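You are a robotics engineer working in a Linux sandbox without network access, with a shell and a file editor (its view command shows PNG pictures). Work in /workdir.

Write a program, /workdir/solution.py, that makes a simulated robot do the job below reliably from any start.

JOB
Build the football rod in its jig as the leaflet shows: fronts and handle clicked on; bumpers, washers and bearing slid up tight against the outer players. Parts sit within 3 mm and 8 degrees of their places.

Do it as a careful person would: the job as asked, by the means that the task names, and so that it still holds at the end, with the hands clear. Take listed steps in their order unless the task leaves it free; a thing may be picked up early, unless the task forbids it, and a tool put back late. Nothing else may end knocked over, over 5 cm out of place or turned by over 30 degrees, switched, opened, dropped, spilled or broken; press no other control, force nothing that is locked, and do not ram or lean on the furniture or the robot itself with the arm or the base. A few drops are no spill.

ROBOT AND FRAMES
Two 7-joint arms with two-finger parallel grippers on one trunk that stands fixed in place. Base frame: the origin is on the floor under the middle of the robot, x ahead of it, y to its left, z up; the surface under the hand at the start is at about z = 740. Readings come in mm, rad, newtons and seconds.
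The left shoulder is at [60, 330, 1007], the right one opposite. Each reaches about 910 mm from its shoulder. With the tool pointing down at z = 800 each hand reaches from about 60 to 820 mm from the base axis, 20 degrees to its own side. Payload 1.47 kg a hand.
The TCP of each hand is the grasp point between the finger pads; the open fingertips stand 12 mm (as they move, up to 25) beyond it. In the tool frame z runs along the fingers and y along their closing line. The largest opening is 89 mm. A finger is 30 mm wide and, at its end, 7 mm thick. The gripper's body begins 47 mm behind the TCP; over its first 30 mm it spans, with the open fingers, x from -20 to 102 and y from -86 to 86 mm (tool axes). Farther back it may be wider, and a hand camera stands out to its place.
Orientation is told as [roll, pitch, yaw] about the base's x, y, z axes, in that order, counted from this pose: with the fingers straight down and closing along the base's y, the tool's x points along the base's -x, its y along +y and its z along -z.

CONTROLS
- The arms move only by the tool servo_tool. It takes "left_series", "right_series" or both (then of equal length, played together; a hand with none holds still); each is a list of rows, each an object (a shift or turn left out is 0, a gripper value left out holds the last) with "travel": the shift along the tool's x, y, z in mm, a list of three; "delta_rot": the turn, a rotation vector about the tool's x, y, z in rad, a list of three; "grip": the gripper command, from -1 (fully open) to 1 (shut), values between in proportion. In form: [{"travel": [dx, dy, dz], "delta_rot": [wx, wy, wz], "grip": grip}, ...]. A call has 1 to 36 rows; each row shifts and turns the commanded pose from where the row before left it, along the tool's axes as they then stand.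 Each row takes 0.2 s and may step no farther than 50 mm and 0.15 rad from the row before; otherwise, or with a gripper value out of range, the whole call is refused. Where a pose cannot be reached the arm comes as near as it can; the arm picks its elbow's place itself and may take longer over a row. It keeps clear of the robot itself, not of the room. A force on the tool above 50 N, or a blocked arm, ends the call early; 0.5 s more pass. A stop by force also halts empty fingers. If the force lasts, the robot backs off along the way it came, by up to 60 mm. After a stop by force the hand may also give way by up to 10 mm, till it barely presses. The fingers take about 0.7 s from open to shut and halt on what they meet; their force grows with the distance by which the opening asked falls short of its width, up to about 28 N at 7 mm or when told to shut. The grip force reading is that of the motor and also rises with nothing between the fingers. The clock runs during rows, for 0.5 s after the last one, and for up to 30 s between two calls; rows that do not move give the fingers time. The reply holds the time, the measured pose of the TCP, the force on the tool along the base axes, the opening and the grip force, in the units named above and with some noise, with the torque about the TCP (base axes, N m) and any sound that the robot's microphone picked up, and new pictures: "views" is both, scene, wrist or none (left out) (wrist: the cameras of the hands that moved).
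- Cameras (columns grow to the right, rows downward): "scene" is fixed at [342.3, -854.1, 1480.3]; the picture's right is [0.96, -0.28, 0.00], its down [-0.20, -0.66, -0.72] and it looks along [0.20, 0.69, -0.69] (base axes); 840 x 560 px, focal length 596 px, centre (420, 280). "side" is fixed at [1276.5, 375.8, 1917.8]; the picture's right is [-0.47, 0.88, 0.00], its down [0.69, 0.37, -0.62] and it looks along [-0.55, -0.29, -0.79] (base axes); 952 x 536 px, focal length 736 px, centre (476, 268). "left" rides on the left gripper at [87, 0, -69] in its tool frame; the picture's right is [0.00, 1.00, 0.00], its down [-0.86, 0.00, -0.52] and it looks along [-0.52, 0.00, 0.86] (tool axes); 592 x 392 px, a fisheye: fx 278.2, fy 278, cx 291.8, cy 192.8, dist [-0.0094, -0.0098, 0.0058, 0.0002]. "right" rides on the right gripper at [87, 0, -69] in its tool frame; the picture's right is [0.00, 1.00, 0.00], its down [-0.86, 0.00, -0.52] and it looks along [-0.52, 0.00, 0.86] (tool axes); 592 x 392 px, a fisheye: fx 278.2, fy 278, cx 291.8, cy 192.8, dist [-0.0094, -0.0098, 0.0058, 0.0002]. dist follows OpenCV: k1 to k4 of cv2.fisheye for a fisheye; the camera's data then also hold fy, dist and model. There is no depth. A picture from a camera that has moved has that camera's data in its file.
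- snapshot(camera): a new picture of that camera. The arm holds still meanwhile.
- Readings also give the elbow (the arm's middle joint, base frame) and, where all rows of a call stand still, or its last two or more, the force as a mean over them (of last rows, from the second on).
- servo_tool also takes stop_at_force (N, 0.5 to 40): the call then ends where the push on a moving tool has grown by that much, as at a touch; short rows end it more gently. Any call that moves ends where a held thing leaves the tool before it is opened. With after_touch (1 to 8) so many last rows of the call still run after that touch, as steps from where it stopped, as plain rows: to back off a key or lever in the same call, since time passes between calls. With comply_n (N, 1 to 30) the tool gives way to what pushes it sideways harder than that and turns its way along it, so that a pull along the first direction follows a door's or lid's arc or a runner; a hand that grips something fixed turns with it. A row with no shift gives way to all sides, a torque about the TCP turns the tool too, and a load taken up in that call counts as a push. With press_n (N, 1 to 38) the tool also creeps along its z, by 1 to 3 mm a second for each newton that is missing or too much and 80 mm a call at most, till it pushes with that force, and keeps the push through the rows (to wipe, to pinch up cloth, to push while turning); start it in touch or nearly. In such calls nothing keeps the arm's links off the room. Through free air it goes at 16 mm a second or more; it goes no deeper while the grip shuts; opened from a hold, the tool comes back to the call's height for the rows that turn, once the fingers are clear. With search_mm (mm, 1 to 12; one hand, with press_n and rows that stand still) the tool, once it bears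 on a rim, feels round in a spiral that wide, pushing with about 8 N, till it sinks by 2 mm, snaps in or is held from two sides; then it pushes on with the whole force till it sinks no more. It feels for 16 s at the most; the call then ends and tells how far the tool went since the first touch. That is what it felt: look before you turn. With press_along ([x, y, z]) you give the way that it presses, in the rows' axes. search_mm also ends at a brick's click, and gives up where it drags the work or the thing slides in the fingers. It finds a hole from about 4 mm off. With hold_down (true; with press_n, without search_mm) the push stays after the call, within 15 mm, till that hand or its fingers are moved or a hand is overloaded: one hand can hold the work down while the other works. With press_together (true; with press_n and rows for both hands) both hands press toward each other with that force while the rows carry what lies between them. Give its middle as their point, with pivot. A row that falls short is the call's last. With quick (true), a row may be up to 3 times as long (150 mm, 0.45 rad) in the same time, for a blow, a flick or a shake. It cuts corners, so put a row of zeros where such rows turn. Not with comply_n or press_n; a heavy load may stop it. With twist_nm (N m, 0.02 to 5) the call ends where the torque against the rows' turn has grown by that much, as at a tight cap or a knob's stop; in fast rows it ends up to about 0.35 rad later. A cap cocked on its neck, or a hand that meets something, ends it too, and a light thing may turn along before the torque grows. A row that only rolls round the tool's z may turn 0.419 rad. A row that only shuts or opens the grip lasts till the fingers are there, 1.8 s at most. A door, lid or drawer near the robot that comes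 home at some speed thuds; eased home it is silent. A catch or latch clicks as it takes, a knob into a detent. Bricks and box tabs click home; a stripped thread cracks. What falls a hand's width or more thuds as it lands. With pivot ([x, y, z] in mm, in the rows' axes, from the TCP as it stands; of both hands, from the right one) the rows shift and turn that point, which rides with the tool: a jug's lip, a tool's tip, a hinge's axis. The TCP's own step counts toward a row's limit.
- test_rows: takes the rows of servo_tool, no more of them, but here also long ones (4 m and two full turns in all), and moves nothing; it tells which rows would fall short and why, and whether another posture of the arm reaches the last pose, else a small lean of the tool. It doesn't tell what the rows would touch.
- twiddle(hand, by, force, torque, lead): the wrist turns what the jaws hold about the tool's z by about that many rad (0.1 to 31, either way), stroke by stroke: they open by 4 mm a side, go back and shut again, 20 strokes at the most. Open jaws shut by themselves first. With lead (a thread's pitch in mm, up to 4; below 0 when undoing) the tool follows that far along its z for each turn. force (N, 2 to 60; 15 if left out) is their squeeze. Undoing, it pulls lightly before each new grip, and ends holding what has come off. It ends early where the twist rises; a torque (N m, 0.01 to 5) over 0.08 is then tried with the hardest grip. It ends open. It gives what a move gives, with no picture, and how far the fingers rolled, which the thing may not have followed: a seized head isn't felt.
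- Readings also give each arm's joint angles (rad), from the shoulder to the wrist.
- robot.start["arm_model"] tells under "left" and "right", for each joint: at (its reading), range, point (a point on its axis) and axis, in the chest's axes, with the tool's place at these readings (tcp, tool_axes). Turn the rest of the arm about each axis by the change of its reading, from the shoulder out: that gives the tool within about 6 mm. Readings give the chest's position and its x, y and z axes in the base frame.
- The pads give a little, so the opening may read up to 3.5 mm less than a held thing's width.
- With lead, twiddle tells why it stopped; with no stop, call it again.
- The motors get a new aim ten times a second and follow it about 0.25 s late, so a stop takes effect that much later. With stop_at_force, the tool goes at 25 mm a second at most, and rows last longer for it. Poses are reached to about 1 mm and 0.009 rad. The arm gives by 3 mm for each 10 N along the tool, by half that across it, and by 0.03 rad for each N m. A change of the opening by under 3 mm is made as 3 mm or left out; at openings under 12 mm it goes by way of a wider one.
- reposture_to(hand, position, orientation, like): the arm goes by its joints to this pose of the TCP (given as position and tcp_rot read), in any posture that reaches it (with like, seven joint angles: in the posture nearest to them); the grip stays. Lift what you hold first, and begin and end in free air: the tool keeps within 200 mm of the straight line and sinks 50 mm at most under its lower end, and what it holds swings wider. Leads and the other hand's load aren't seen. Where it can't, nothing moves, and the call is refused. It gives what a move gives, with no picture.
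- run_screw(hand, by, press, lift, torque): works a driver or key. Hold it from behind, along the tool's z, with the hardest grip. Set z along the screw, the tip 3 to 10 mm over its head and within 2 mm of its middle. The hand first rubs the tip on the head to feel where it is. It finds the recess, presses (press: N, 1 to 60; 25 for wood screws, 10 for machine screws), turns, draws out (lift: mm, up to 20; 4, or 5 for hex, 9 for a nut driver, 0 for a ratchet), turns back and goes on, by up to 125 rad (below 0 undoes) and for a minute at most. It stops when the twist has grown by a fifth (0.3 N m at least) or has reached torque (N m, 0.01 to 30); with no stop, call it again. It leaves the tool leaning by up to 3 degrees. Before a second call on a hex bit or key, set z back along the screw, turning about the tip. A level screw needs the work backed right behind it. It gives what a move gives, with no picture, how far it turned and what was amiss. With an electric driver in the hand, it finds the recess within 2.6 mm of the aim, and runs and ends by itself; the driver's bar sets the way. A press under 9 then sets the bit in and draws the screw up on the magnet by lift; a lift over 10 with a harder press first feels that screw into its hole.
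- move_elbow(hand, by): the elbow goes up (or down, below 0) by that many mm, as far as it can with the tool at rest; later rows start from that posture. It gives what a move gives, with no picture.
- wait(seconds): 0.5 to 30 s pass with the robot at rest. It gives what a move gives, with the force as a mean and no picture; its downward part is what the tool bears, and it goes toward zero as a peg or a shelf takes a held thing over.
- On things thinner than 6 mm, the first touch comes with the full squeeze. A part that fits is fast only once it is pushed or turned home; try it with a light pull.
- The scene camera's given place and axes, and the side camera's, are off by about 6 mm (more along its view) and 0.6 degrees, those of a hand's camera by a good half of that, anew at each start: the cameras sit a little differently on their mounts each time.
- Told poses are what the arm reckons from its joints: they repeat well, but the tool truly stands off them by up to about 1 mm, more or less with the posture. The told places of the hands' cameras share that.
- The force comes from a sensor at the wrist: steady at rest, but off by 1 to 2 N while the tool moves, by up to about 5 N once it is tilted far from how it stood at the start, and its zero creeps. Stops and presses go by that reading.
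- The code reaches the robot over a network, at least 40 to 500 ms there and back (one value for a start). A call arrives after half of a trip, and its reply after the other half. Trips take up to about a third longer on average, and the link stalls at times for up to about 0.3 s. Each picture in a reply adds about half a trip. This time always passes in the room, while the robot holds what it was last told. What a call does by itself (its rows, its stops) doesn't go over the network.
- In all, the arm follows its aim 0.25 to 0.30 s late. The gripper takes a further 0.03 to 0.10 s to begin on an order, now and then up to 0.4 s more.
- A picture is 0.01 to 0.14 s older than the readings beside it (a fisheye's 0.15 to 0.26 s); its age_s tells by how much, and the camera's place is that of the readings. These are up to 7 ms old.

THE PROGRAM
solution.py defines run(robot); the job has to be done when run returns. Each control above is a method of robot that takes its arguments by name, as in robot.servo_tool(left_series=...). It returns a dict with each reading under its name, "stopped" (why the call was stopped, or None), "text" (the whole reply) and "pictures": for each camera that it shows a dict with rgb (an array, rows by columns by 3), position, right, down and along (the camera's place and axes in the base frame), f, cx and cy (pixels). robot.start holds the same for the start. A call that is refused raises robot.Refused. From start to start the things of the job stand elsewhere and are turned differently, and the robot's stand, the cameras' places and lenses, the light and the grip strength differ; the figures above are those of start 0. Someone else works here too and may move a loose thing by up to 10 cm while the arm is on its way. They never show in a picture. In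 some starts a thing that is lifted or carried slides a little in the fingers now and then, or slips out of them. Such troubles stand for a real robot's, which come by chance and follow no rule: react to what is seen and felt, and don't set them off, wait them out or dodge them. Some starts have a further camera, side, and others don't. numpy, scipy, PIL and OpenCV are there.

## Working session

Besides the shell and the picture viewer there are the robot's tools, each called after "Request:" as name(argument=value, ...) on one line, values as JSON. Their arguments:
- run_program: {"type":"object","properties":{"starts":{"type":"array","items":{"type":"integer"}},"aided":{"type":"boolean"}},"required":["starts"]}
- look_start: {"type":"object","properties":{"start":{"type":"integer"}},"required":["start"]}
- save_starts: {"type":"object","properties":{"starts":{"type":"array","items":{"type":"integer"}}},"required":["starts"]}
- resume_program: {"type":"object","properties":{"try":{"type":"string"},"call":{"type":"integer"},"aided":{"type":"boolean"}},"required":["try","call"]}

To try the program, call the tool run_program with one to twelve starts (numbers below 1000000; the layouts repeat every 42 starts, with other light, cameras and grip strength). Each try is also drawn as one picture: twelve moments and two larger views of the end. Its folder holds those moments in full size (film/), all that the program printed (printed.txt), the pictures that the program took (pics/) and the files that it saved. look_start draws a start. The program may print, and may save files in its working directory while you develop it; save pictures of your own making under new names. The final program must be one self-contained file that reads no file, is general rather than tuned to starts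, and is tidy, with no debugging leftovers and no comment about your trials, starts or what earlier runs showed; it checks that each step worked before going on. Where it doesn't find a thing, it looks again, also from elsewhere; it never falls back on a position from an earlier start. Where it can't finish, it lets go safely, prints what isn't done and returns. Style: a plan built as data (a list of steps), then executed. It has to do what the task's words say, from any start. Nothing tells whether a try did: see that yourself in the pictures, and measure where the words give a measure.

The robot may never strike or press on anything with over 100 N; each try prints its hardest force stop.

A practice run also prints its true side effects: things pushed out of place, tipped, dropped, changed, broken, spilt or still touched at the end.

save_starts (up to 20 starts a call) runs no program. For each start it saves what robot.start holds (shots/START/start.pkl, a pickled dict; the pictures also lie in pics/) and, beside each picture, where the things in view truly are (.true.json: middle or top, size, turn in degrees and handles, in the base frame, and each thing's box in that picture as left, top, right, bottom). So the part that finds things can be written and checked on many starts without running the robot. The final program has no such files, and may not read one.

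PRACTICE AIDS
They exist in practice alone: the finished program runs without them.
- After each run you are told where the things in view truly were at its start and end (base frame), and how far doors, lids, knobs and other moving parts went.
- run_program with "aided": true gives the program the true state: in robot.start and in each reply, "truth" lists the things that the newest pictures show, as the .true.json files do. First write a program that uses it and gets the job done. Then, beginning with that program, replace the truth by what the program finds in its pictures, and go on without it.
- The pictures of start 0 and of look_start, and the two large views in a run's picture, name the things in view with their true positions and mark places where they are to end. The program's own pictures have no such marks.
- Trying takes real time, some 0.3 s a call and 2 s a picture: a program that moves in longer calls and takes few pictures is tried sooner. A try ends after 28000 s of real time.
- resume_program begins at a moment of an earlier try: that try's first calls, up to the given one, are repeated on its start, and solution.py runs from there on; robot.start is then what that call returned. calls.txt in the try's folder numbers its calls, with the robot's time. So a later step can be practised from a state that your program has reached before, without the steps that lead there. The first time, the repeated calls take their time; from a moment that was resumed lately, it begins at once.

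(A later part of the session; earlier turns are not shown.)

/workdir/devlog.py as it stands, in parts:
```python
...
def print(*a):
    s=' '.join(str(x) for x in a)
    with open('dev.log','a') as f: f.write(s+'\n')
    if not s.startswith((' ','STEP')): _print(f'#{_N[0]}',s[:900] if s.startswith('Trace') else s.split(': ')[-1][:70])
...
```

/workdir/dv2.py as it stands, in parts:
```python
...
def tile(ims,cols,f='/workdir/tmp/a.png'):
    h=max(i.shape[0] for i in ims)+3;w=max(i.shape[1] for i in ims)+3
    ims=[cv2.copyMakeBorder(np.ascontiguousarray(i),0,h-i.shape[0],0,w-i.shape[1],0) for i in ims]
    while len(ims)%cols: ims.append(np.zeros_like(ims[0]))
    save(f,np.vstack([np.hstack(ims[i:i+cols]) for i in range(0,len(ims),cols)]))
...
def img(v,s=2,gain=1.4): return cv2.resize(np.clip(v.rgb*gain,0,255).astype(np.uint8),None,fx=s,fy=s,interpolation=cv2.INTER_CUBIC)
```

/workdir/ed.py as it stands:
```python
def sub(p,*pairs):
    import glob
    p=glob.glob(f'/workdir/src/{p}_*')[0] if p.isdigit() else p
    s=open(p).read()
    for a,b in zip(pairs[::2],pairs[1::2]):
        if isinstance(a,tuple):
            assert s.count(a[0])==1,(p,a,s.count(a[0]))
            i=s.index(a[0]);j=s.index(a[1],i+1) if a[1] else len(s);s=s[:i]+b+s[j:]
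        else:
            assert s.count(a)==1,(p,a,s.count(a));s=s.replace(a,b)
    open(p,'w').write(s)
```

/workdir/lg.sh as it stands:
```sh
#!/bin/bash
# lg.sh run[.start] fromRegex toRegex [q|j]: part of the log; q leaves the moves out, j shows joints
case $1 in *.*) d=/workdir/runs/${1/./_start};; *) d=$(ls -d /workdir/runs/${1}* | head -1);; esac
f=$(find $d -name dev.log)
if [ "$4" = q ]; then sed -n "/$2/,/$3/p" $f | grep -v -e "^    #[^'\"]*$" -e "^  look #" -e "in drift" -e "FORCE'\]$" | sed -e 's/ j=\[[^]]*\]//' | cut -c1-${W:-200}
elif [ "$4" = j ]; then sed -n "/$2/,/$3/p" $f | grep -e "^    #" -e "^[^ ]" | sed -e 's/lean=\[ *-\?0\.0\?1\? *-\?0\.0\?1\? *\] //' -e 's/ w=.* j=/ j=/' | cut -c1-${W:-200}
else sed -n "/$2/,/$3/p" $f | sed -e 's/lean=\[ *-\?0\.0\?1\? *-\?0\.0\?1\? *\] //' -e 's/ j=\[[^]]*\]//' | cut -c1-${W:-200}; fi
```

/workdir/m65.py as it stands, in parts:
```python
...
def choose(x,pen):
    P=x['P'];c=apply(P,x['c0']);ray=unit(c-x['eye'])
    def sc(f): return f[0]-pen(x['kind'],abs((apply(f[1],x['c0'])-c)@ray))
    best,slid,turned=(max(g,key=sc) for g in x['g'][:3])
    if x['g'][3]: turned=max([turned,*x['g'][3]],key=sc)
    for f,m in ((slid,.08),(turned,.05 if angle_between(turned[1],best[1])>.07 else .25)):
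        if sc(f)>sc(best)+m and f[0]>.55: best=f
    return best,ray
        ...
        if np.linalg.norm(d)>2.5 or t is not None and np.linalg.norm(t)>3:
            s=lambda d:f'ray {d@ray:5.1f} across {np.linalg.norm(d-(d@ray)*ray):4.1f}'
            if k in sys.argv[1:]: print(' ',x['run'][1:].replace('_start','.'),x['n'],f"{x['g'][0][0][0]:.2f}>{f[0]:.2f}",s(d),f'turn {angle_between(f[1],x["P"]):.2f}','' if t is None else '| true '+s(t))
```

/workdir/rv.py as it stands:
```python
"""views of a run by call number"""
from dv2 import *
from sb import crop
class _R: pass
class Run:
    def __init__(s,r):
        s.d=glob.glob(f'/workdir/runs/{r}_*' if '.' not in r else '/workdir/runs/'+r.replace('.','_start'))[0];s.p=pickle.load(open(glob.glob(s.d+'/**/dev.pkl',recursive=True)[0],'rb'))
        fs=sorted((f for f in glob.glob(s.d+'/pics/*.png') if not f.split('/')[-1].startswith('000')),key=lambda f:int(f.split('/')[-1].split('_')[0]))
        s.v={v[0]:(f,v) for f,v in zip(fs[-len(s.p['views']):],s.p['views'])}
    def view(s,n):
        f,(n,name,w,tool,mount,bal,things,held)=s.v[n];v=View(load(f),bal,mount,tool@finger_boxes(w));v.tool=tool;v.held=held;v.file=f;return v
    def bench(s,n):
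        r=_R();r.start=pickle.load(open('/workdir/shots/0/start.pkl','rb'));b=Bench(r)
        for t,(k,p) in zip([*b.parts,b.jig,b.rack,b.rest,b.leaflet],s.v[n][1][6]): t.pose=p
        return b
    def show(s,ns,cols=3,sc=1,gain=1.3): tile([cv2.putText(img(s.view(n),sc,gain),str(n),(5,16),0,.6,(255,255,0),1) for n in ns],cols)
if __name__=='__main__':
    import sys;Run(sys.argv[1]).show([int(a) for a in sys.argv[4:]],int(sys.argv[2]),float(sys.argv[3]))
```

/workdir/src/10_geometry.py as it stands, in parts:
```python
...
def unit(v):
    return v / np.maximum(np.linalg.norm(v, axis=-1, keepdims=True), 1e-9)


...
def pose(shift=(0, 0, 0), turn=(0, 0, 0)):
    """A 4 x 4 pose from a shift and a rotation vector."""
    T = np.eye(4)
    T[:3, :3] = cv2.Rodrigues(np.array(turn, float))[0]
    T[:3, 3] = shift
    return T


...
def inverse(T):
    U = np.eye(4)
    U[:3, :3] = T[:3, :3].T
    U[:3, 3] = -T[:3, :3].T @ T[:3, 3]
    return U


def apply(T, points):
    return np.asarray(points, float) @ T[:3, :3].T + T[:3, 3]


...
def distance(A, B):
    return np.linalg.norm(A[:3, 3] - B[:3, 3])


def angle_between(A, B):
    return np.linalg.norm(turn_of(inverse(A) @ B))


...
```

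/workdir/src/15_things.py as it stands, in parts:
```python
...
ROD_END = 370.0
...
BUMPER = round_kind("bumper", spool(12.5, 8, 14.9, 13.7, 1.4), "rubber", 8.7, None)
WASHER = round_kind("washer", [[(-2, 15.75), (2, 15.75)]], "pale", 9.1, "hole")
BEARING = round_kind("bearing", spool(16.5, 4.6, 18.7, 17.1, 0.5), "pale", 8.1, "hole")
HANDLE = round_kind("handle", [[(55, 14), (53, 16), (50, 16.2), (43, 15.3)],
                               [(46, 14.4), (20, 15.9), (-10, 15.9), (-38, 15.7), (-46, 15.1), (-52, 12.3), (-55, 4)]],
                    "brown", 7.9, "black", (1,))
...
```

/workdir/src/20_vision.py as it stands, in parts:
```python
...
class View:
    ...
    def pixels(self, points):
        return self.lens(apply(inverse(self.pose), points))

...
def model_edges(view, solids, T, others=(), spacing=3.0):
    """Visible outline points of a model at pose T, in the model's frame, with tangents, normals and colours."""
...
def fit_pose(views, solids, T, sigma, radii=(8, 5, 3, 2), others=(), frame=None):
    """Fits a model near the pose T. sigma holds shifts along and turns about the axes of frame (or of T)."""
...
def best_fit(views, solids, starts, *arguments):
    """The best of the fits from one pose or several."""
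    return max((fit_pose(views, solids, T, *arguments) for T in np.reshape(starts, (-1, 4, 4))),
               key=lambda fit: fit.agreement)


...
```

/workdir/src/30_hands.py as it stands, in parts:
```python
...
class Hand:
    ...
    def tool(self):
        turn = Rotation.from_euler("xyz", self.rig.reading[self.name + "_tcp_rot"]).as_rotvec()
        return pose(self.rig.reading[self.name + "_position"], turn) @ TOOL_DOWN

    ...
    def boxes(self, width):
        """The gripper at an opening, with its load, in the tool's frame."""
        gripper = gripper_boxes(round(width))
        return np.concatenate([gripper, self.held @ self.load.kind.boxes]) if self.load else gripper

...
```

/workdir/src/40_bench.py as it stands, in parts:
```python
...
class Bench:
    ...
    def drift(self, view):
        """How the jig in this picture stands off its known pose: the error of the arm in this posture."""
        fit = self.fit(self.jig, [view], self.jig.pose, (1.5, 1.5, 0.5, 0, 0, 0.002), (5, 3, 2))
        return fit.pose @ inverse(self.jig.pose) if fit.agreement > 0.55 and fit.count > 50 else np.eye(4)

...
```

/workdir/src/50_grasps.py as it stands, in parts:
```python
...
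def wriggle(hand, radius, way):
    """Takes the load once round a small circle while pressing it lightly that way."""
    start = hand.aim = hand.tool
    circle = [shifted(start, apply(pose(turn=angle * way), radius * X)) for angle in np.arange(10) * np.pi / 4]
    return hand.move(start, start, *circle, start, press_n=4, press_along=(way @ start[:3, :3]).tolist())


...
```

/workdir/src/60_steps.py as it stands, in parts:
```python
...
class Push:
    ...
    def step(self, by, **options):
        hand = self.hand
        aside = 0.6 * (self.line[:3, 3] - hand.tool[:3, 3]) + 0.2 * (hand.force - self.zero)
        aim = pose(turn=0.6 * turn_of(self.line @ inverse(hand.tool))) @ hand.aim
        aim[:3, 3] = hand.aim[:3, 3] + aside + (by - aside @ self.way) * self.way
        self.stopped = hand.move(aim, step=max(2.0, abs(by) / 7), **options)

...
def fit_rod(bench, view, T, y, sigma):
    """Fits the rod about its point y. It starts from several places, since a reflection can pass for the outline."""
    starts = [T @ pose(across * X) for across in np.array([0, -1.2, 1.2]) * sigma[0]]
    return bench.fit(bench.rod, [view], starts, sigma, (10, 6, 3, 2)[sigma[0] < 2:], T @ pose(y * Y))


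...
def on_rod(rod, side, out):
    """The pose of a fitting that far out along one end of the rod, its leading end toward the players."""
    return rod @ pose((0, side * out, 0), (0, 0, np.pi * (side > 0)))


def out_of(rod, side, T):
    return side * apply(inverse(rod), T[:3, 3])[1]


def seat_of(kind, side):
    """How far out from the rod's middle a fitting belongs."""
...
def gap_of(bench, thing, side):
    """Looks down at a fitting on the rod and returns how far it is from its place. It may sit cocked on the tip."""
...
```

```bash
cd /workdir && for s in 032.102 032.86 028.55 032.96; do echo $s; W=160 ./lg.sh $s "STEP 17" "STEP 18" | grep -e look_at_load: -e "saf" -e plan_grasp -e "^[a-z]" -e gap_of: | head -10 | sed -e 's/ bearing at.*y\[/ y[/' -e 's/stopped in row/st/' -e 's/yaw=[^ ]* //'; done; echo; grep -h -A14 "STEP 17" runs/0{28,32}_start*/dev.log | grep plan_grasp | sed 's/.*tool/tool/' | sort | uniq -c
```

```text
032.102
  plan_grasp: right bearing [715. -13.] cost 0.52 tool [ 0.  3. 16.] [-0.2 -0.   0. ] yaw -1.6 open 52.0
    #562 1016s r n=6 saf p=[718.5 -15.1 782.7] lean=[0.2 0. ] w=52.5 g=0.1 F=[-0.3 0.6 0.4] 
  look_at_load: [0.62 0.66 0.88] in tool [-4.3  0.1 21.1] y[0.   0.99 0.14]  (2s)
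    #572 1043s r n=7 saf p=[594.1 -398.4 813.4] lean=[-0.35  0.01] w=37.5 g=27.7 F=[0.7 -7.9 -1.4] 
  look_at_load: [0.81 0.84 0.8 ] in tool [-3.7 -0.1 21.2] y[ 0.  1. -0.]  (2s)
    #577 1054s r n=7 saf p=[595.7 -398.2 812.3] lean=[-0.35  0.01] w=37.5 g=27.9 F=[0.0 -7.4 0.6] 
  look_at_load: [0.81 0.81 0.76] in tool [-4.   0.1 21.1] y[0. 1. 0.]  (2s)
    #585 1066s r n=7 saf p=[596.0 -399.0 814.3] lean=[-0.35  0.01] w=37.5 g=27.6 F=[-0.4 -5.1 -1.8] 
    #589 1072s r n=13 saf p=[597.3 -399.2 815.6] lean=[-0.34  0.  ] w=37.5 g=28.2 F=[-0.5 -3.9 -2.0] 
    #594 1079s r n=13 saf p=[596.3 -398.7 814.8] lean=[-0.34  0.  ] w=37.5 g=28.0 F=[-0.2 -3.2 -2.0] 
032.86
  plan_grasp: right bearing [648.  77.] cost 0.50 tool [ 0.  3. 16.] [-0.2 -0.   0. ] yaw -1.6 open 52.0
    #374 741s r n=5 saf p=[649.0 74.9 781.8] lean=[ 0.2  -0.01] w=51.5 g=0.1 F=[0.3 -0.8 -0.9] 
  look_at_load: [0.61 0.7  0.88] in tool [-4.5 -0.3 21.2] y[-0.    0.99  0.12]  (3s)
    #384 773s r n=7 saf p=[546.7 -396.7 812.3] lean=[-0.32 -0.  ] w=37.5 g=27.3 F=[1.3 -1.2 -1.6] ['st 7 (right hand): FORCE']
  look_at_load: [0.81 0.89 0.89] in tool [-4.5 -0.9 21.2] y[ 0.  1. -0.]  (3s)
    #392 788s r n=7 saf p=[547.5 -396.8 811.9] lean=[-0.32 -0.  ] w=37.5 g=27.9 F=[0.8 -6.5 0.3] 
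    #395 793s r n=13 saf p=[547.7 -396.7 811.9] lean=[-0.32 -0.01] w=37.5 g=28.0 F=[0.2 -4.0 0.5] 
    #399 800s r n=13 saf p=[547.8 -396.6 811.7] lean=[-0.32 -0.  ] w=37.5 g=28.2 F=[0.8 -4.1 0.2] 
    #404 807s r n=13 saf p=[547.7 -396.5 811.6] lean=[-0.32 -0.  ] w=37.5 g=27.8 F=[0.9 -4.0 0.2] 
    #408 815s r n=13 saf p=[547.4 -396.3 811.8] lean=[-0.32 -0.  ] w=37.5 g=27.8 F=[1.0 -4.6 0.4] 
028.55
  plan_grasp: right bearing [702.  -3.] cost 0.51 tool [ 0.  3. 16.] [-0.2 -0.   0. ] yaw -1.6 open 52.0
    #388 762s r n=6 saf p=[703.9 -5.2 782.3] lean=[0.2  0.01] w=52.0 g=0.1 F=[0.1 0.5 0.2] 
  look_at_load: [0.58 0.75 0.87] in tool [-4.5 -0.2 22.8] y[0.01 0.99 0.13]  (3s)
    #397 788s r n=7 saf p=[596.5 -401.5 814.5] lean=[-0.33  0.  ] w=37.6 g=27.9 F=[0.3 -1.6 -1.6] ['st 7 (right hand): FORCE']
  look_at_load: [0.78 0.84 0.84] in tool [-4.6 -0.3 22.7] y[0. 1. 0.]  (2s)
    #403 800s r n=7 saf p=[597.1 -394.3 812.8] lean=[-0.32 -0.  ] w=37.6 g=27.6 F=[0.7 -5.5 -1.8] 
    #406 805s r n=13 saf p=[597.4 -394.4 813.0] lean=[-0.33 -0.01] w=37.6 g=28.4 F=[0.1 -4.5 -1.3] 
    #409 811s r n=13 saf p=[597.2 -394.2 813.0] lean=[-0.32 -0.01] w=37.6 g=27.9 F=[0.1 -4.3 -1.9] 
    #412 816s r n=13 saf p=[598.3 -394.3 812.9] lean=[-0.33  0.  ] w=37.6 g=27.2 F=[-0.3 -3.9 -1.3] 
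    #416 823s r n=13 saf p=[597.4 -394.2 812.4] lean=[-0.33  0.  ] w=37.6 g=28.0 F=[0.1 -3.7 -1.7] 
032.96
  plan_grasp: right bearing [692.  81.] cost 0.81 tool [ 0. -8. 14.] [ 0.5 -0.   0. ] yaw -1.6 open 52.0
    #525 1050s r n=6 saf p=[693.2 74.4 780.7] lean=[0.5  0.02] w=52.5 g=0.1 F=[0.1 0.2 0.4] 
  look_at_load: [0.52 0.64 0.62 0.61] in tool [-0.1 -0.1 16.6] y[-0.  1. -0.]  (8s)
    #531 1076s r n=7 saf p=[595.3 -364.7 810.1] lean=[ 0.5 -0. ] w=38.0 g=27.5 F=[-0.5 -7.4 -0.9] 
  look_at_load: [0.57 0.6  0.6  0.57] in tool [-0.8 -0.  16.6] y[0. 1. 0.]  (9s)
    #537 1094s r n=7 saf p=[595.1 -364.6 809.3] lean=[ 0.5 -0. ] w=38.0 g=27.7 F=[-0.1 -5.4 -0.3] 
    #540 1100s r n=13 saf p=[594.1 -364.5 808.9] lean=[ 0.51 -0.01] w=38.0 g=27.4 F=[1.7 -4.2 0.1] 
    #546 1109s r n=13 saf p=[595.1 -364.2 808.7] lean=[ 0.51 -0.01] w=38.0 g=27.6 F=[0.5 -3.3 0.4] 
    #552 1117s r n=13 saf p=[594.6 -364.0 808.7] lean=[ 0.51 -0.  ] w=37.5 g=28.0 F=[0.7 -3.5 0.2] 
    #556 1124s r n=13 saf p=[594.8 -363.8 808.9] lean=[ 0.5 -0. ] w=37.5 g=27.6 F=[0.4 -3.7 0.1] 

     18 tool [ 0.  0. 16.] [ 0. -0.  0.] yaw -1.6 open 52.0
      5 tool [ 0.  3. 16.] [-0.2 -0.   0. ] yaw -1.6 open 52.0
      1 tool [ 0. -8. 14.] [ 0.5 -0.   0. ] yaw -1.6 open 52.0
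```

```bash
cd /workdir && cat > pr2.py <<'E'
import re,sys,glob,collections
for r in sys.argv[2:]:
  for f in sorted(glob.glob(f'/workdir/runs/{r}_*/dev.log')):
    s=f.split('/')[-2].replace('_start','.')[1:]
    for part in open(f).read().split('STEP ')[1:]:
        if part.split()[0]==sys.argv[1]:
            g=re.findall(r'plan_grasp:.*?tool (\[.*?\]) \[\s*(\S+)',part)
            F=[abs(float(x)) for x in re.findall(r'F=\[\S+ (\S+) ',part)]
            print(s,g[0][1] if g else '','looks',part.count('look_at_load:'),'wr',part.count('n=13 saf'),'maxF',max(F),'gaps',re.findall(r'gap_of: (\S+)',part))
E
python pr2.py 17 028 032
```

```text
28.45 0. looks 1 wr 0 maxF 7.3 gaps ['-0.1']
28.46 0. looks 1 wr 0 maxF 8.2 gaps ['-0.2']
28.47 0. looks 1 wr 5 maxF 32.4 gaps ['-0.3']
28.49 0. looks 1 wr 5 maxF 33.6 gaps ['-0.6']
28.52 0. looks 1 wr 5 maxF 24.7 gaps ['0.1']
28.53 0. looks 1 wr 5 maxF 22.5 gaps ['-0.3']
28.55 -0.2 looks 2 wr 5 maxF 30.1 gaps ['-0.1']
28.56 0. looks 1 wr 0 maxF 6.1 gaps ['-0.1']
28.57 -0.2 looks 12 wr 5 maxF 41.0 gaps []
28.58 0. looks 1 wr 0 maxF 6.4 gaps ['-0.2']
28.59 0. looks 1 wr 5 maxF 17.2 gaps ['-0.4']
28.61 0. looks 1 wr 0 maxF 5.5 gaps ['-0.2']
32.101 0. looks 1 wr 0 maxF 4.8 gaps ['-0.2']
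32.102 -0.2 looks 3 wr 5 maxF 40.0 gaps ['233.9', '-0.4']
32.84 0. looks 1 wr 5 maxF 29.8 gaps ['0.0']
32.85 0. looks 1 wr 0 maxF 6.4 gaps ['-0.9']
32.86 -0.2 looks 2 wr 5 maxF 39.1 gaps ['0.0']
32.87 0. looks 1 wr 5 maxF 23.5 gaps ['-0.2']
32.90 0. looks 1 wr 5 maxF 24.2 gaps ['-0.5']
32.92 0. looks 1 wr 5 maxF 29.4 gaps ['0.4']
32.93 0. looks 1 wr 0 maxF 6.4 gaps ['-0.0']
32.94 0. looks 1 wr 5 maxF 24.5 gaps ['-0.4']
32.96 0.5 looks 2 wr 5 maxF 33.0 gaps ['-0.2']
32.99 -0.2 looks 5 wr 5 maxF 33.8 gaps ['-0.6']
```

```bash
cd /workdir && cat > m66.py <<'E'
from rv import *
from m65 import D,choose
ims=[]
def over(v,T,k,s=4):
    im=img(v,s,1.5);e=model_edges(v,k.solids,T,(),1.5)
    for p in v.pixels(apply(T,e[0])): cv2.circle(im,tuple(int(q) for q in (p+.5)*s),1,(0,255,0),-1)
    return im
for r,n in (('032.102',567),('032.86',379),('032.99',450)):
    R=Run(r);v=R.view(n);x=next(x for x in D if x['n']==n and x['run']==r.replace('.','_start'))
    c=v.pixels(x['P'][:3,3]).astype(int);f,_=choose(x,lambda k,d:0)
    for T in (x['g'][0][0][1],f[1]):
        ims.append(over(v,T,BEARING)[(c[1]-62)*4:(c[1]+55)*4,(c[0]-62)*4:(c[0]+62)*4])
tile(ims[::2]+ims[1::2],3)
E
python m66.py
```

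```text
(no output)
```

View /workdir/tmp/a.png

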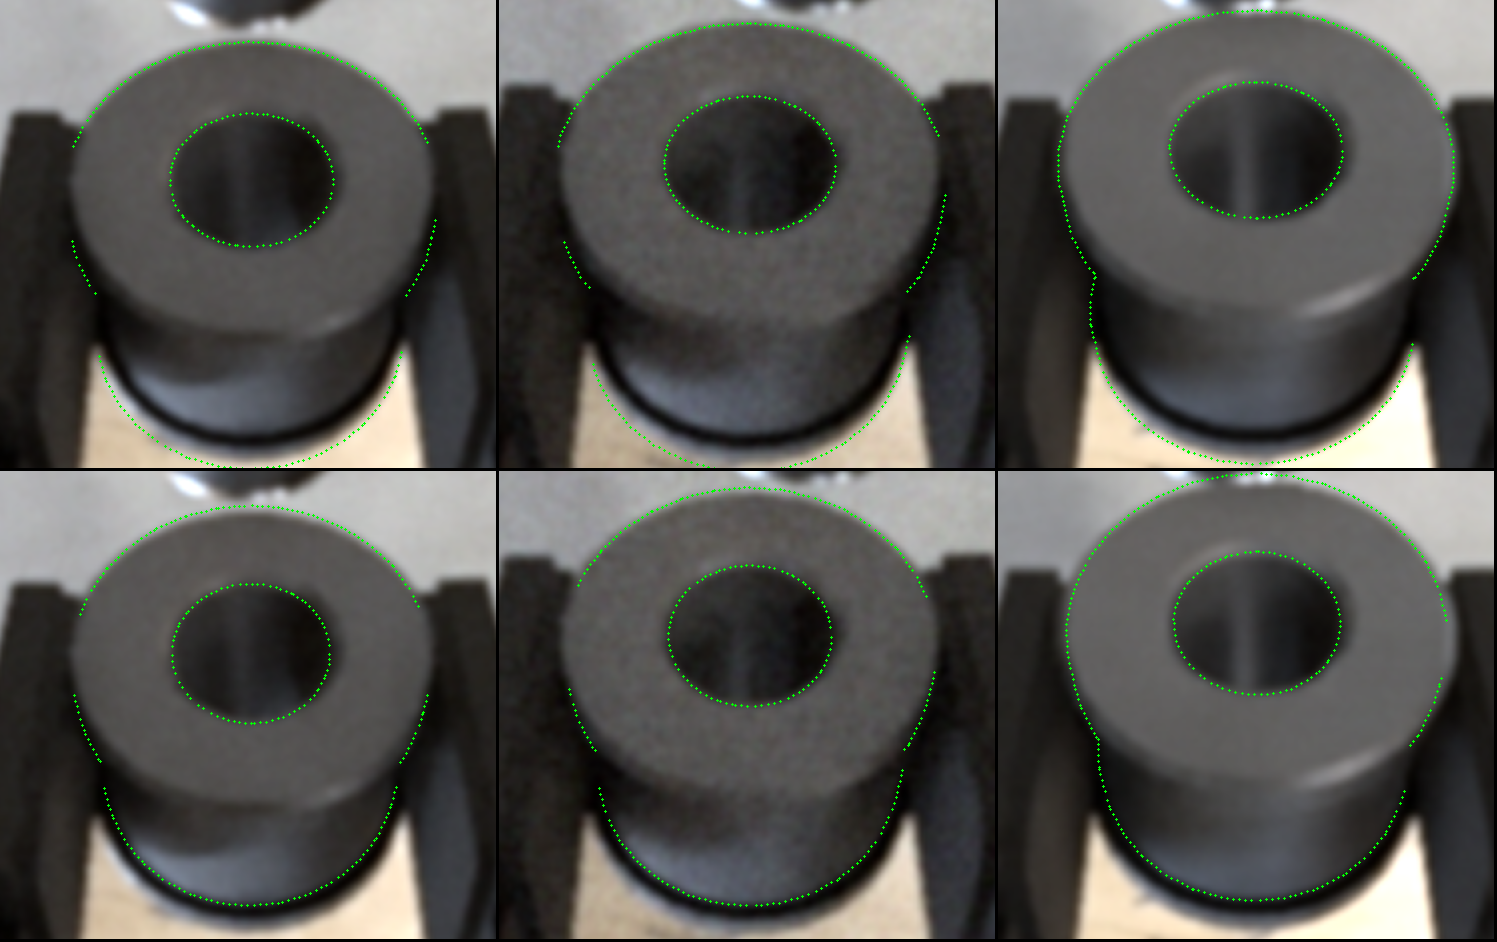

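```bash
cd /workdir && cat > m67.py <<'E'
from m65 import *
def choose2(x,k=0.075):
    c=apply(x['P'],x['c0']);ray=unit(c-x['eye']);sc=lambda f:f[0]
    best,slid,turned=(max(g,key=sc) for g in x['g'][:3])
    if x['g'][3]: turned=max([turned,*x['g'][3]],key=sc)
    found=best[0]>.55
    for f,m in ((slid,.08),(turned,.05 if angle_between(turned[1],best[1])>.07 else .25)):
        d=f[1][:3,3]-x['P'][:3,3];doubt=k*found*max(abs(d@ray)-np.linalg.norm(np.cross(d,ray)),0)
        if f[0]>max(best[0]+m+doubt,.55): best=f
    return best,ray
for x in D:
    f,ray=choose2(x);o,_=choose(x,lambda k,d:0);c=apply(x['P'],x['c0']);d=apply(f[1],x['c0'])-c
    s=lambda d:f'ray {d@ray:5.1f} across {np.linalg.norm(d-(d@ray)*ray):4.1f}'
    t=None if x['truth'] is None else np.array(x['truth']['centre'])-c
    if np.linalg.norm(d)>2.5 or (t is not None and f is not o): print(x['kind'],x['run'][1:].replace('_start','.'),x['n'],f"{x['g'][0][0][0]:.2f}>{f[0]:.2f}",s(d),f'turn {angle_between(f[1],x["P"]):.2f}','' if t is None else '| true '+s(t),'changed'*(f is not o))
E
python m67.py
```

```text
handle 19.4 427 0.69>0.85 ray   2.3 across  1.5 turn 0.01  
bumper 19.6 324 0.62>0.98 ray  -4.4 across  0.6 turn 0.33  
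bumper 21.0 290 0.87>0.87 ray   0.2 across  0.5 turn 0.00 | true ray  -0.5 across  0.8 changed
back 21.12 72 0.68>0.68 ray   0.4 across  0.8 turn 0.00 | true ray  -0.0 across  1.4 changed
back 21.12 89 0.33>0.57 ray   1.9 across  2.0 turn 0.00 | true ray   0.5 across  2.0 
washer 21.6 341 0.64>0.64 ray  -0.0 across  0.5 turn 0.00 | true ray   0.1 across  1.1 changed
washer 21.8 358 0.65>0.65 ray  -0.0 across  0.4 turn 0.00 | true ray   1.0 across  1.2 changed
handle 21.8 1636 0.45>0.83 ray   5.7 across  1.9 turn 0.01 | true ray   3.2 across  2.6 
back 21.9 69 0.63>0.63 ray  -0.4 across  0.3 turn 0.01 | true ray   0.7 across  1.6 changed
back 21.9 87 0.63>0.63 ray  -0.3 across  0.5 turn 0.00 | true ray   0.7 across  1.5 changed
washer 28.45 316 0.14>0.69 ray   0.1 across  8.0 turn 0.00  
washer 28.45 321 0.53>0.80 ray  -5.9 across  0.7 turn 0.00  
front 28.46 203 0.44>0.85 ray   2.4 across  2.8 turn 0.00  
washer 28.56 291 0.46>0.60 ray   4.7 across  2.0 turn 0.16  
bearing 28.57 404 0.64>0.86 ray   4.5 across  2.3 turn 0.13  
bearing 28.57 924 0.46>0.65 ray   3.6 across  1.9 turn 0.00  
bumper 28.61 317 0.60>0.99 ray   3.4 across  1.3 turn 0.00  
back 32.102 57 0.48>0.93 ray   3.6 across  1.8 turn 0.01  
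washer 32.102 464 0.53>0.63 ray   6.3 across  0.3 turn 0.00  
```

```bash
cd /workdir && W=200 ./lg.sh 032.96 "#324 " "#352 " j | sed -e 's/\. /.0 /g' | head -34;  W=160 ./lg.sh 032.96 "#318 " "#349 " q | head; W=170 ./lg.sh 032.90 "#8[0-1] " "#89 " | head -16
```

```text
slide the right bumper on: the bumper slipped out of the fingers
    #325 650s r n=4  p=[420.9 4.1 980.5] yaw=1.57 j=[0.9 0.1 -0.2 1.9 0.0 1.1 2.3] 
    #326 swing right p=[ 330.0 -480.0  981.] j=[-0.5, -0.6, -0.0, 2.5, -0.0, 1.2, -2.1]
    #327 657s r n=1  p=[329.1 -479.5 979.4] yaw=-1.58 j=[-0.5 -0.6 -0.0 2.5 -0.0 1.2 -2.1] 
    #328 swing left p=[561.0 319.0 980.] j=[-0.0, 0.1, 0.1, 1.9, -0.0, 1.2, 0.0]
    #329 662s l n=2  p=[559.2 319.1 904.6] yaw=3.14 j=[-0.0 0.2 0.1 2.0 -0.0 0.9 0.0] 
    #331 664s l n=2  p=[558.9 319.1 980.2] yaw=3.14 j=[-0.0 0.1 0.1 1.9 -0.0 1.1 0.0] 
    #332 swing left p=[330.0 480.0 980.] j=[-0.5, -0.6, -0.0, 2.5, -0.0, 1.2, -2.1]
    #333 668s l n=1  p=[330.3 479.6 980.2] yaw=1.57 j=[-0.5 -0.6 -0.0 2.5 -0.0 1.2 -2.1] 
    #334 swing right p=[559.0 -50.0 980.] j=[0.5, 0.3, 0.0, 1.6, -0.0, 1.2, 0.5]
    #335 673s r n=2  p=[560.0 -51.7 906.2] yaw=-3.14 j=[0.5 0.4 0.0 1.7 -0.0 1.0 0.5] 
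    #337 681s r n=33  p=[394.6 -40.2 808.6] yaw=0.52 lean=[ 0.34 -0.59] j=[0.2 0.1 0.5 2.5 -2.4 0.2 -0.7] 
    #339 683s r n=1  p=[396.2 -38.4 803.6] yaw=0.52 lean=[ 0.33 -0.59] j=[0.2 0.2 0.5 2.5 -2.4 0.2 -0.7] 
    #340 685s r n=5 saf p=[417.9 -26.2 772.8] yaw=0.52 lean=[ 0.34 -0.59] j=[0.2 0.3 0.5 2.4 -2.5 0.3 -0.7] 
    #341 686s r n=1  p=[417.7 -26.3 772.3] yaw=0.52 lean=[ 0.34 -0.58] j=[0.2 0.3 0.5 2.4 -2.5 0.3 -0.7] 
    #342 694s r n=36  p=[444.5 -190.0 786.0] yaw=-1.57 lean=[0.9 0.0 ] j=[-0.6 0.8 0.5 2.0 -2.4 -0.8 0.6] 
    #343 700s r n=26  p=[563.0 -410.6 784.9] yaw=-1.57 lean=[0.89 0.0  ] j=[-0.5 1.5 0.1 0.5 -2.5 -1.6 1.0] ['right hand out of reach, approached as far as the arm can: row 22 (row 22: joint 6 at its e
    #344 ease_arm right p=[ 563.0 -411.0  785.] j=[-0.5, 1.5, 0.1, 0.5, -2.5, -1.6, 1.0]
    #345 702s r n=5  p=[564.3 -409.7 785.5] yaw=-1.57 lean=[0.89 0.0  ] j=[-0.5 1.5 0.1 0.4 -2.5 -1.6 1.0] ['right hand out of reach, approached as far as the arm can: row 1 (row 1: joint 6 at its end 
    #346 ease_arm right p=[ 564.0 -410.0  786.] j=[-0.5, 1.5, 0.1, 0.4, -2.5, -1.6, 1.0]
    #347 704s r n=5  p=[566.4 -411.3 785.6] yaw=-1.58 lean=[ 0.89 -0.01] j=[-0.5 1.5 0.1 0.5 -2.4 -1.6 1.0] ['right hand out of reach, approached as far as the arm can: row 1 (row 1: joint 6 at its en
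    #348 ease_arm right p=[ 567.0 -411.0  786.] j=[-0.5, 1.5, 0.1, 0.5, -2.4, -1.6, 1.0]
slide the right bumper on: the bumper could not be carried on (out of reach)
    #349 707s r n=25 saf p=[565.2 -411.0 767.8] yaw=-1.59 lean=[ 0.89 -0.02] j=[-0.5 1.6 -0.0 0.4 -2.4 -1.6 1.0] ['right hand out of reach, approached as far as the arm can: row 5 (row 5: joint 6 at i
    #350 708s r n=1  p=[565.1 -411.0 767.7] yaw=-1.59 lean=[ 0.89 -0.02] j=[-0.5 1.6 -0.0 0.4 -2.4 -1.6 1.0] 
    #351 709s r n=3  p=[564.0 -418.3 773.2] yaw=-1.59 lean=[ 0.89 -0.03] j=[-0.5 1.5 -0.1 0.5 -2.3 -1.6 0.9] ['right hand out of reach, approached as far as the arm can: row 1 (row 1: joint 6 at its e
    #352 712s r n=5  p=[563.3 -417.4 940.6] yaw=-1.59 lean=[ 0.88 -0.03] j=[-0.7 1.2 0.8 0.6 -3.0 -1.7 1.3] ['right hand out of reach, approached as far as the arm can: row 5 (row 5: joint 5, 6 at its
  candidates: [[422.0, -24.0, 753.0], [422.0, -24.0, 755.0], [423.0, -24.0, 757.0]] (2s)
    #319 634s r n=2  p=[422.6 -31.7 956.9] yaw=-3.14 lean=[ 0.01 -0.  ] w=60.0 g=0.1 F=[-0.1 0.3 0.1] ['right hand out of reach, approached as far as the arm ca
  fit rack in examine a=0.48/15 d=[-1.4  0.  -0. ] [ 0.  0. -0.] at [689.3 110.7 740. ] 
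  fit rest in examine a=0.76/37 d=[-0.2 -0.  -0. ] [-0.   0.   0.1] at [777.1  45.4 740. ] 
  examine: bumper at [421.4 -24.1 752.3] x[1.   0.04 0.  ] y[ 0.  0. -1.]  (4s)
slide the right bumper on: the bumper slipped out of the fingers
  plan_grasp: right bumper [421. -24.] cost 1.20 tool [  0. -20.   3.] [ 0.9 -0.   0. ] yaw -1.6 open 44.0
  fit bumper in refit a=1.00/86 d=[-1.3  0.2 -0.2] [-0.   0.   0.1] at [420.1 -24.  752.1] 
  fit bumper in refit a=1.00/85 d=[-1.3  0.2 -0.2] [-0.   0.   0.1] at [420.1 -24.  752.1] 
    #343 700s r n=26  p=[563.0 -410.6 784.9] yaw=-1.57 lean=[0.89 0.  ] w=28.8 g=3.9 F=[-0.1 0.4 0.4] ['right hand out of reach, approached as far as the arm ca
    #80 180s r n=5  p=[533.7 -218.3 811.6] yaw=-2.93 w=40.4 g=0.0 F=[0.1 0.3 0.1] 
  look #81 right by take/fetch w=40.4
  fit back in refit a=0.88/200 d=[0.3 0.5 0. ] [-0.   0.  -0.1] at [ 558.7 -213.4  740. ] 
  fit back in refit a=0.87/199 d=[0.3 0.5 0.1] [-0.   0.  -0.1] at [ 558.7 -213.4  740. ] 
    #82 181s r n=1  p=[533.4 -218.4 807.3] yaw=-2.93 w=40.4 g=0.1 F=[-0.2 0.4 -0.2] 
    #83 184s r n=5 saf p=[533.3 -218.2 776.2] yaw=-2.93 w=40.4 g=0.2 F=[-1.2 -0.2 1.3] ['stopped in row 5 (right hand): FORCE']
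    #84 185s r n=2  p=[532.6 -218.4 821.0] yaw=-2.93 w=40.4 g=0.1 F=[-0.2 0.2 -0.2] 
    #85 186s r n=4  p=[532.2 -213.2 839.9] yaw=3.14 w=60.4 g=0.1 F=[-0.3 0.5 -0.6] 
  look #86 right by look_at/look_round w=60.4
  fit back in refit a=0.89/168 d=[ 0.1 -0.3 -0.1] [ 0. -0. -0.] at [ 558.8 -213.6  740. ] 
  fit back in refit a=0.89/168 d=[ 0.1 -0.3 -0.1] [ 0. -0. -0.] at [ 558.8 -213.6  739.9] 
    #87 189s r n=5  p=[660.6 -178.3 863.8] yaw=3.14 w=60.4 g=0.0 F=[-0.6 0.1 -0.4] 
  look #88 right by look_at/look_round w=60.4
  fit handle in refit a=0.88/152 d=[-0.   0.5  0. ] [-0.   0.   0.1] at [ 685.8 -177.8  764. ] 
  fit handle in refit a=0.89/152 d=[-0.   0.5  0. ] [-0.   0.   0.1] at [ 685.8 -177.8  764. ] 
lay the right back in its nest: the fingers met something beside the back
```

```bash
cd /workdir && cat > m68.py <<'E'
from rv import *
import re,sys
for d in sorted(glob.glob('/workdir/runs/028_*')+glob.glob('/workdir/runs/032_*')):
    r=d.split('/')[-1].replace('_start','.');R=Run(r);log=open(d+'/dev.log').read();row=[]
    for part in log.split('STEP ')[1:]:
        k=int(part.split()[0])
        if k not in (15,16,20): continue
        side=-1 if k==16 else 1
        for n,g in re.findall(r'look #(\d+) \w+ by look_at/gap_of.*?gap_of: (\S+)',part,re.S):
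            n=int(n);b=R.bench(n);v=R.view(n);seen=b.drift(v)@b.rod.pose;seat=seat_of(WASHER,side)
            t=min((t for t in b.fittings if t.kind is WASHER),key=lambda t:distance(t.pose,on_rod(seen,side,seat)))
            s=f'{k}:{g}'
            if float(g)>20: continue
            res={}
            for dd in (0,1.5,3,4.5):
                f=fit_pose([v],WASHER.solids,on_rod(seen,side,seat+dd),(1,2,.5,.02,0,.02),(3,2,2),b.boxes(among=[b.rod]))
                o=round(out_of(seen,side,f.pose)-seat);res[o]=max(res.get(o,(0,0)),(round(f.agreement,2),round(out_of(seen,side,f.pose)-seat,1)))
            row.append(s+' '+','.join(f'{o}@{a:.2f}' for a,o in sorted(res.values(),reverse=True)[:2]))
    print(r[1:],' | '.join(row),flush=True)
E
python m68.py
```

```text
28.45 15:-0.4 -0.4@1.00,3.7@0.58 | 16:0.2 0.2@1.00,4.6@0.43 | 20:0.6 0.6@1.00,4.7@0.38
28.46 15:-0.3 -0.2@1.00,3.9@0.45 | 16:-0.3 -0.3@0.85,3.9@0.26 | 20:2.1 2.1@1.00,0.3@0.49 | 20:-0.4 -0.4@1.00,3.7@0.45
28.47 15:0.4 0.4@0.91,4.5@0.24 | 16:-0.3 -0.3@1.00,3.9@0.47 | 20:0.4 0.4@0.97,4.4@0.51
28.49 15:0.0 0.0@0.97,4.1@0.43 | 16:1.0 1.0@0.87,5.4@0.35 | 20:1.6 1.6@0.93,0.2@0.33 | 20:-0.2 -0.1@1.00,4.0@0.29
28.52 15:0.3 0.3@1.00,4.5@0.32 | 16:0.5 0.5@1.00,4.5@0.42 | 20:1.7 1.7@1.00,6.0@0.29 | 20:0.1 0.2@0.98,4.3@0.26
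28.53 15:-0.4 -0.2@1.00,4.4@0.36 | 16:0.1 0.1@0.88,4.6@0.34 | 20:0.4 0.5@1.00,4.8@0.32
28.55 15:0.2 0.3@1.00,4.4@0.32 | 16:-0.2 -0.1@0.86,4.2@0.40 | 20:1.3 1.2@1.00,5.6@0.46
28.56 15:0.5 0.5@0.92,4.5@0.50 | 16:0.1 0.1@1.00,4.3@0.44 | 20:2.1 2.1@0.94,0.3@0.22 | 20:-0.3 -0.3@0.92,3.7@0.42
28.57 15:-0.1 -0.2@1.00,4.2@0.35 | 16:2.4 2.4@0.84,-0.0@0.40 | 16:0.9 0.8@0.69,4.9@0.22
28.58 15:0.1 0.2@0.98,4.5@0.22 | 16:-0.0 -0.0@0.95,3.9@0.48 | 20:1.0 1.0@0.98,5.3@0.32
28.59 15:0.8 0.7@0.89,2.2@0.42 | 16:-0.3 -0.2@0.81,4.0@0.43 | 20:1.4 1.2@0.94,1.5@0.75
28.61 15:-0.3 -0.2@1.00,4.3@0.32 | 16:-0.0 0.0@0.59,1.7@0.35 | 20:0.1 0.1@1.00,4.5@0.38
32.101 15:-0.4 -0.3@0.98,3.7@0.30 | 16:-0.1 -0.0@0.86,4.6@0.32 | 20:0.5 0.6@1.00,4.5@0.30
32.102 15:-0.2 -0.1@0.96,4.0@0.35 | 16:-0.0 -0.0@0.97,4.5@0.34 | 20:2.2 2.3@1.00,3.9@0.30 | 20:0.0 0.0@1.00,4.1@0.47
32.84 15:0.6 0.6@1.00,4.6@0.49 | 16:1.1 1.1@0.89,5.1@0.29 | 20:2.2 2.2@0.98,0.2@0.34 | 20:-0.0 -0.1@0.90,4.1@0.27
32.85 15:0.7 0.8@0.96,4.7@0.29 | 16:0.2 0.2@1.00,4.6@0.36 | 20:2.5 2.5@0.97,2.6@0.96 | 20:-0.2 -0.2@0.98,4.0@0.36
32.86 15:-0.3 -0.2@0.97,4.4@0.38 | 16:0.1 0.1@0.92,4.2@0.30 | 20:1.8 1.8@1.00,0.1@0.35 | 20:0.1 0.1@1.00,4.7@0.34
32.87 15:-0.2 -0.2@1.00,4.6@0.30 | 16:0.1 0.2@1.00,4.4@0.59 | 20:0.6 0.6@1.00,4.9@0.35
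32.90 15:1.2 1.2@0.60,6.0@0.39 | 16:-0.1 -0.0@1.00,4.1@0.34 | 20:-0.0 3.6@0.77,3.5@0.77
32.92 15:-0.2 -0.2@0.98,4.0@0.42 | 16:0.8 0.8@0.92,4.8@0.39 | 20:1.3 1.3@1.00,5.3@0.44
32.93 15:0.6 0.6@0.83,4.7@0.27 | 16:-0.1 -0.2@1.00,4.0@0.48 | 20:1.8 1.8@1.00,5.7@0.41 | 20:0.1 0.1@0.89,4.3@0.37
32.94 15:0.5 0.5@0.91,0.5@0.91 | 16:0.3 0.2@1.00,4.2@0.37 | 20:2.3 2.4@0.83,0.5@0.23 | 20:-0.2 -0.2@0.98,3.9@0.41
32.96 15:-0.4 -0.2@1.00,4.3@0.29 | 16:-0.2 -0.2@1.00,3.8@0.41 | 20:2.1 2.1@1.00,0.3@0.36 | 20:-0.5 -0.5@1.00,3.8@0.29
32.99 15:0.6 0.6@1.00,4.9@0.48 | 16:0.4 0.5@1.00,0.5@1.00 | 20:2.0 2.0@0.97,6.1@0.47 | 20:-0.1 -0.0@1.00,4.2@0.43
```

```bash
cd /workdir && cat > tmp/fix2.py <<'E'
import sys;sys.path.insert(0,'/workdir')
from ed import sub
sub('50','''    for fit, margin in ((slid, 0.08), (turned, 0.05 if angle_between(turned.pose, best.pose) > 0.07 else 0.25)):
        if fit.agreement > max(best.agreement + margin, 0.55):
            best = fit
''','''    sight, doubt = unit(thing.pose[:3, 3] - view.eye), 0.075 * (best.agreement > 0.55)
    for fit, margin in ((slid, 0.08), (turned, 0.05 if angle_between(turned.pose, best.pose) > 0.07 else 0.25)):
        shift = (fit.pose - thing.pose)[:3, 3]
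        deeper = abs(shift @ sight) - np.linalg.norm(np.cross(shift, sight))  # a shadow can feign such a shift
        if fit.agreement > max(best.agreement + margin + doubt * max(deeper, 0), 0.55):
            best = fit
''')
sub('60','''    return bench.fit(bench.rod, [view], starts, sigma, (10, 6, 3, 2)[sigma[0] < 2:], T @ pose(y * Y))
''','''    return max((bench.fit(bench.rod, [view], starts, sigma, radii, T @ pose(y * Y))
                for radii in ((10, 6, 3, 2)[sigma[0] < 2:], (3, 2, 2))), key=lambda fit: fit.agreement)
''',
'''        if push.gone <= 8 and not push.over:
            push.step(-8 - push.gone)
''','''        if push.gone <= 8 and not push.over and thing.kind is not WASHER:
            push.stopped = wriggle(hand, 1.4, push.way)
        if push.gone <= 8 and not push.over:
            push.step(-8 - push.gone)
''',
('''        near, anywhere = (''','''    thing.loose = True
    search'''),
'''        near, anywhere = ([on_rod(seen, side, at) for at in outs]
                          for outs in (out + 1.5 * np.arange(-1, 4), np.arange(seat, ROD_END + kind.half_length, 4)))
        cocked = [on_rod(seen, side, ROD_END - deep) @ pose(turn=tilt * X) @ pose(-kind.half_length * Y)
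                  for tilt, deep in product((-0.4, 0, 0.4), (3, 9))]
        square, tilted = (1, 2, 0.5, 0.02, 0, 0.02), (1, 2, 2.5, 0.1, 0, 0.1)
        for starts, sigma, radii, least in ((near, square, (3, 2, 2), 0.6), (anywhere, square, (6, 3, 2), 0.6),
                                            (cocked, tilted, (8, 6, 3, 2), 0.72),
                                            (near, square, (6, 3, 2), 0.55 if kind is WASHER else 0.48)):
            fit = best_fit([view], kind.solids, starts, sigma, radii, bench.boxes(*bench.fittings))
            if fit.agreement > least:
                out = out_of(seen, side, fit.pose) + (starts is cocked) * kind.radius * abs(fit.pose[2, 1])
                thing.pose = on_rod(rod.pose, side, out)
                return out - seat
''')
E
python tmp/fix2.py; cat > m69.py <<'E'
"""gap_of and fit_rod, new against logged"""
from rv import *
import dv2,re,sys,multiprocessing as mp
bf=dv2.best_fit
def job(d):
    r=d.split('/')[-1].replace('_start','.');R=Run(r);log=open(d+'/dev.log').read();row=[];rods=[]
    for part in log.split('STEP ')[1:]:
        k=int(part.split()[0])
        if k<13: continue
        kind,side={13:(BUMPER,1),14:(BUMPER,-1),15:(WASHER,1),16:(WASHER,-1),17:(BEARING,-1),18:(HANDLE,-1),19:(BEARING,-1),20:(WASHER,1)}[k]
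        for n,g in re.findall(r'look #(\d+) \w+ by look_at/gap_of(?:(?!look #).)*?gap_of: (\S+)',part,re.S):
            n=int(n);b=R.bench(n);v=R.view(n);seen=b.drift(v)@b.rod.pose;seat=seat_of(kind,side)
            t=min((t for t in b.fittings if t.kind is kind and t.pose is not None),key=lambda t:distance(t.pose,on_rod(seen,side,seat+float(g))))
            A=[]
            def spy(*a): f=bf(*a);A.append(f.agreement);return f
            dv2.look_at=lambda *a,**k:v;dv2.best_fit=spy;dv2.search=lambda *a:None
            try: new=dv2.gap_of(b,t,side)
            except Exception as e: new=np.nan
            dv2.best_fit=bf
            row.append((r[1:],k,n,float(g),round(new,1),round(A[-1],2),len(A)))
        for n,a,x in re.findall(r'look #(\d+) \w+ by (?:shove|look_at_load)(?:(?!look #).)*?fit rod in fit_rod a=([\d.]+).*?at \[\s*(\S+)',part,re.S):
            n=int(n);b=R.bench(n);v=R.view(n)
            if v.held is None: y=apply(inverse(b.rod.pose),v.tool[:3,3])[1]-side*(kind.half_length+19);sg=(2,0,.5,0,0,.003)
            else: y=side*ROD_END;sg=(2,2,.5,0,0,.003)
            f=fit_rod(b,v,b.rod.pose,y,sg);rods.append((r[1:],k,n,float(a),round(f.agreement,2),round(f.pose[0,3]-float(x),1)))
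    return row,rods
if __name__=='__main__':
    cv2.setNumThreads(1)
    with mp.Pool(2) as p: res=p.map(job,sorted(glob.glob('/workdir/runs/028_*')+glob.glob('/workdir/runs/032_*')),1)
    G=sum((a for a,b in res),[]);Ro=sum((b for a,b in res),[])
    print(len(G),len(Ro))
    for g in G:
        if not abs(g[3]-g[4])<.5 or g[5]<.68: print('gap',*g)
    for x in Ro:
        if abs(x[5])>.6: print('rod',*x)
E
OMP_NUM_THREADS=1 OPENBLAS_NUM_THREADS=1 python m69.py
```

```text
191 247
gap 28.57 16 393 0.9 nan 0.77 1
gap 28.61 16 430 -0.0 -3.9 0.72 3
gap 32.102 17 635 233.9 233.9 0.58 5
gap 32.90 20 493 -0.0 3.6 0.77 3
rod 28.52 14 334 0.52 0.73 -1.2
rod 28.59 14 277 0.38 0.89 5.8
rod 32.87 14 286 0.5 0.96 4.1
rod 32.87 14 308 0.49 0.92 4.0
```

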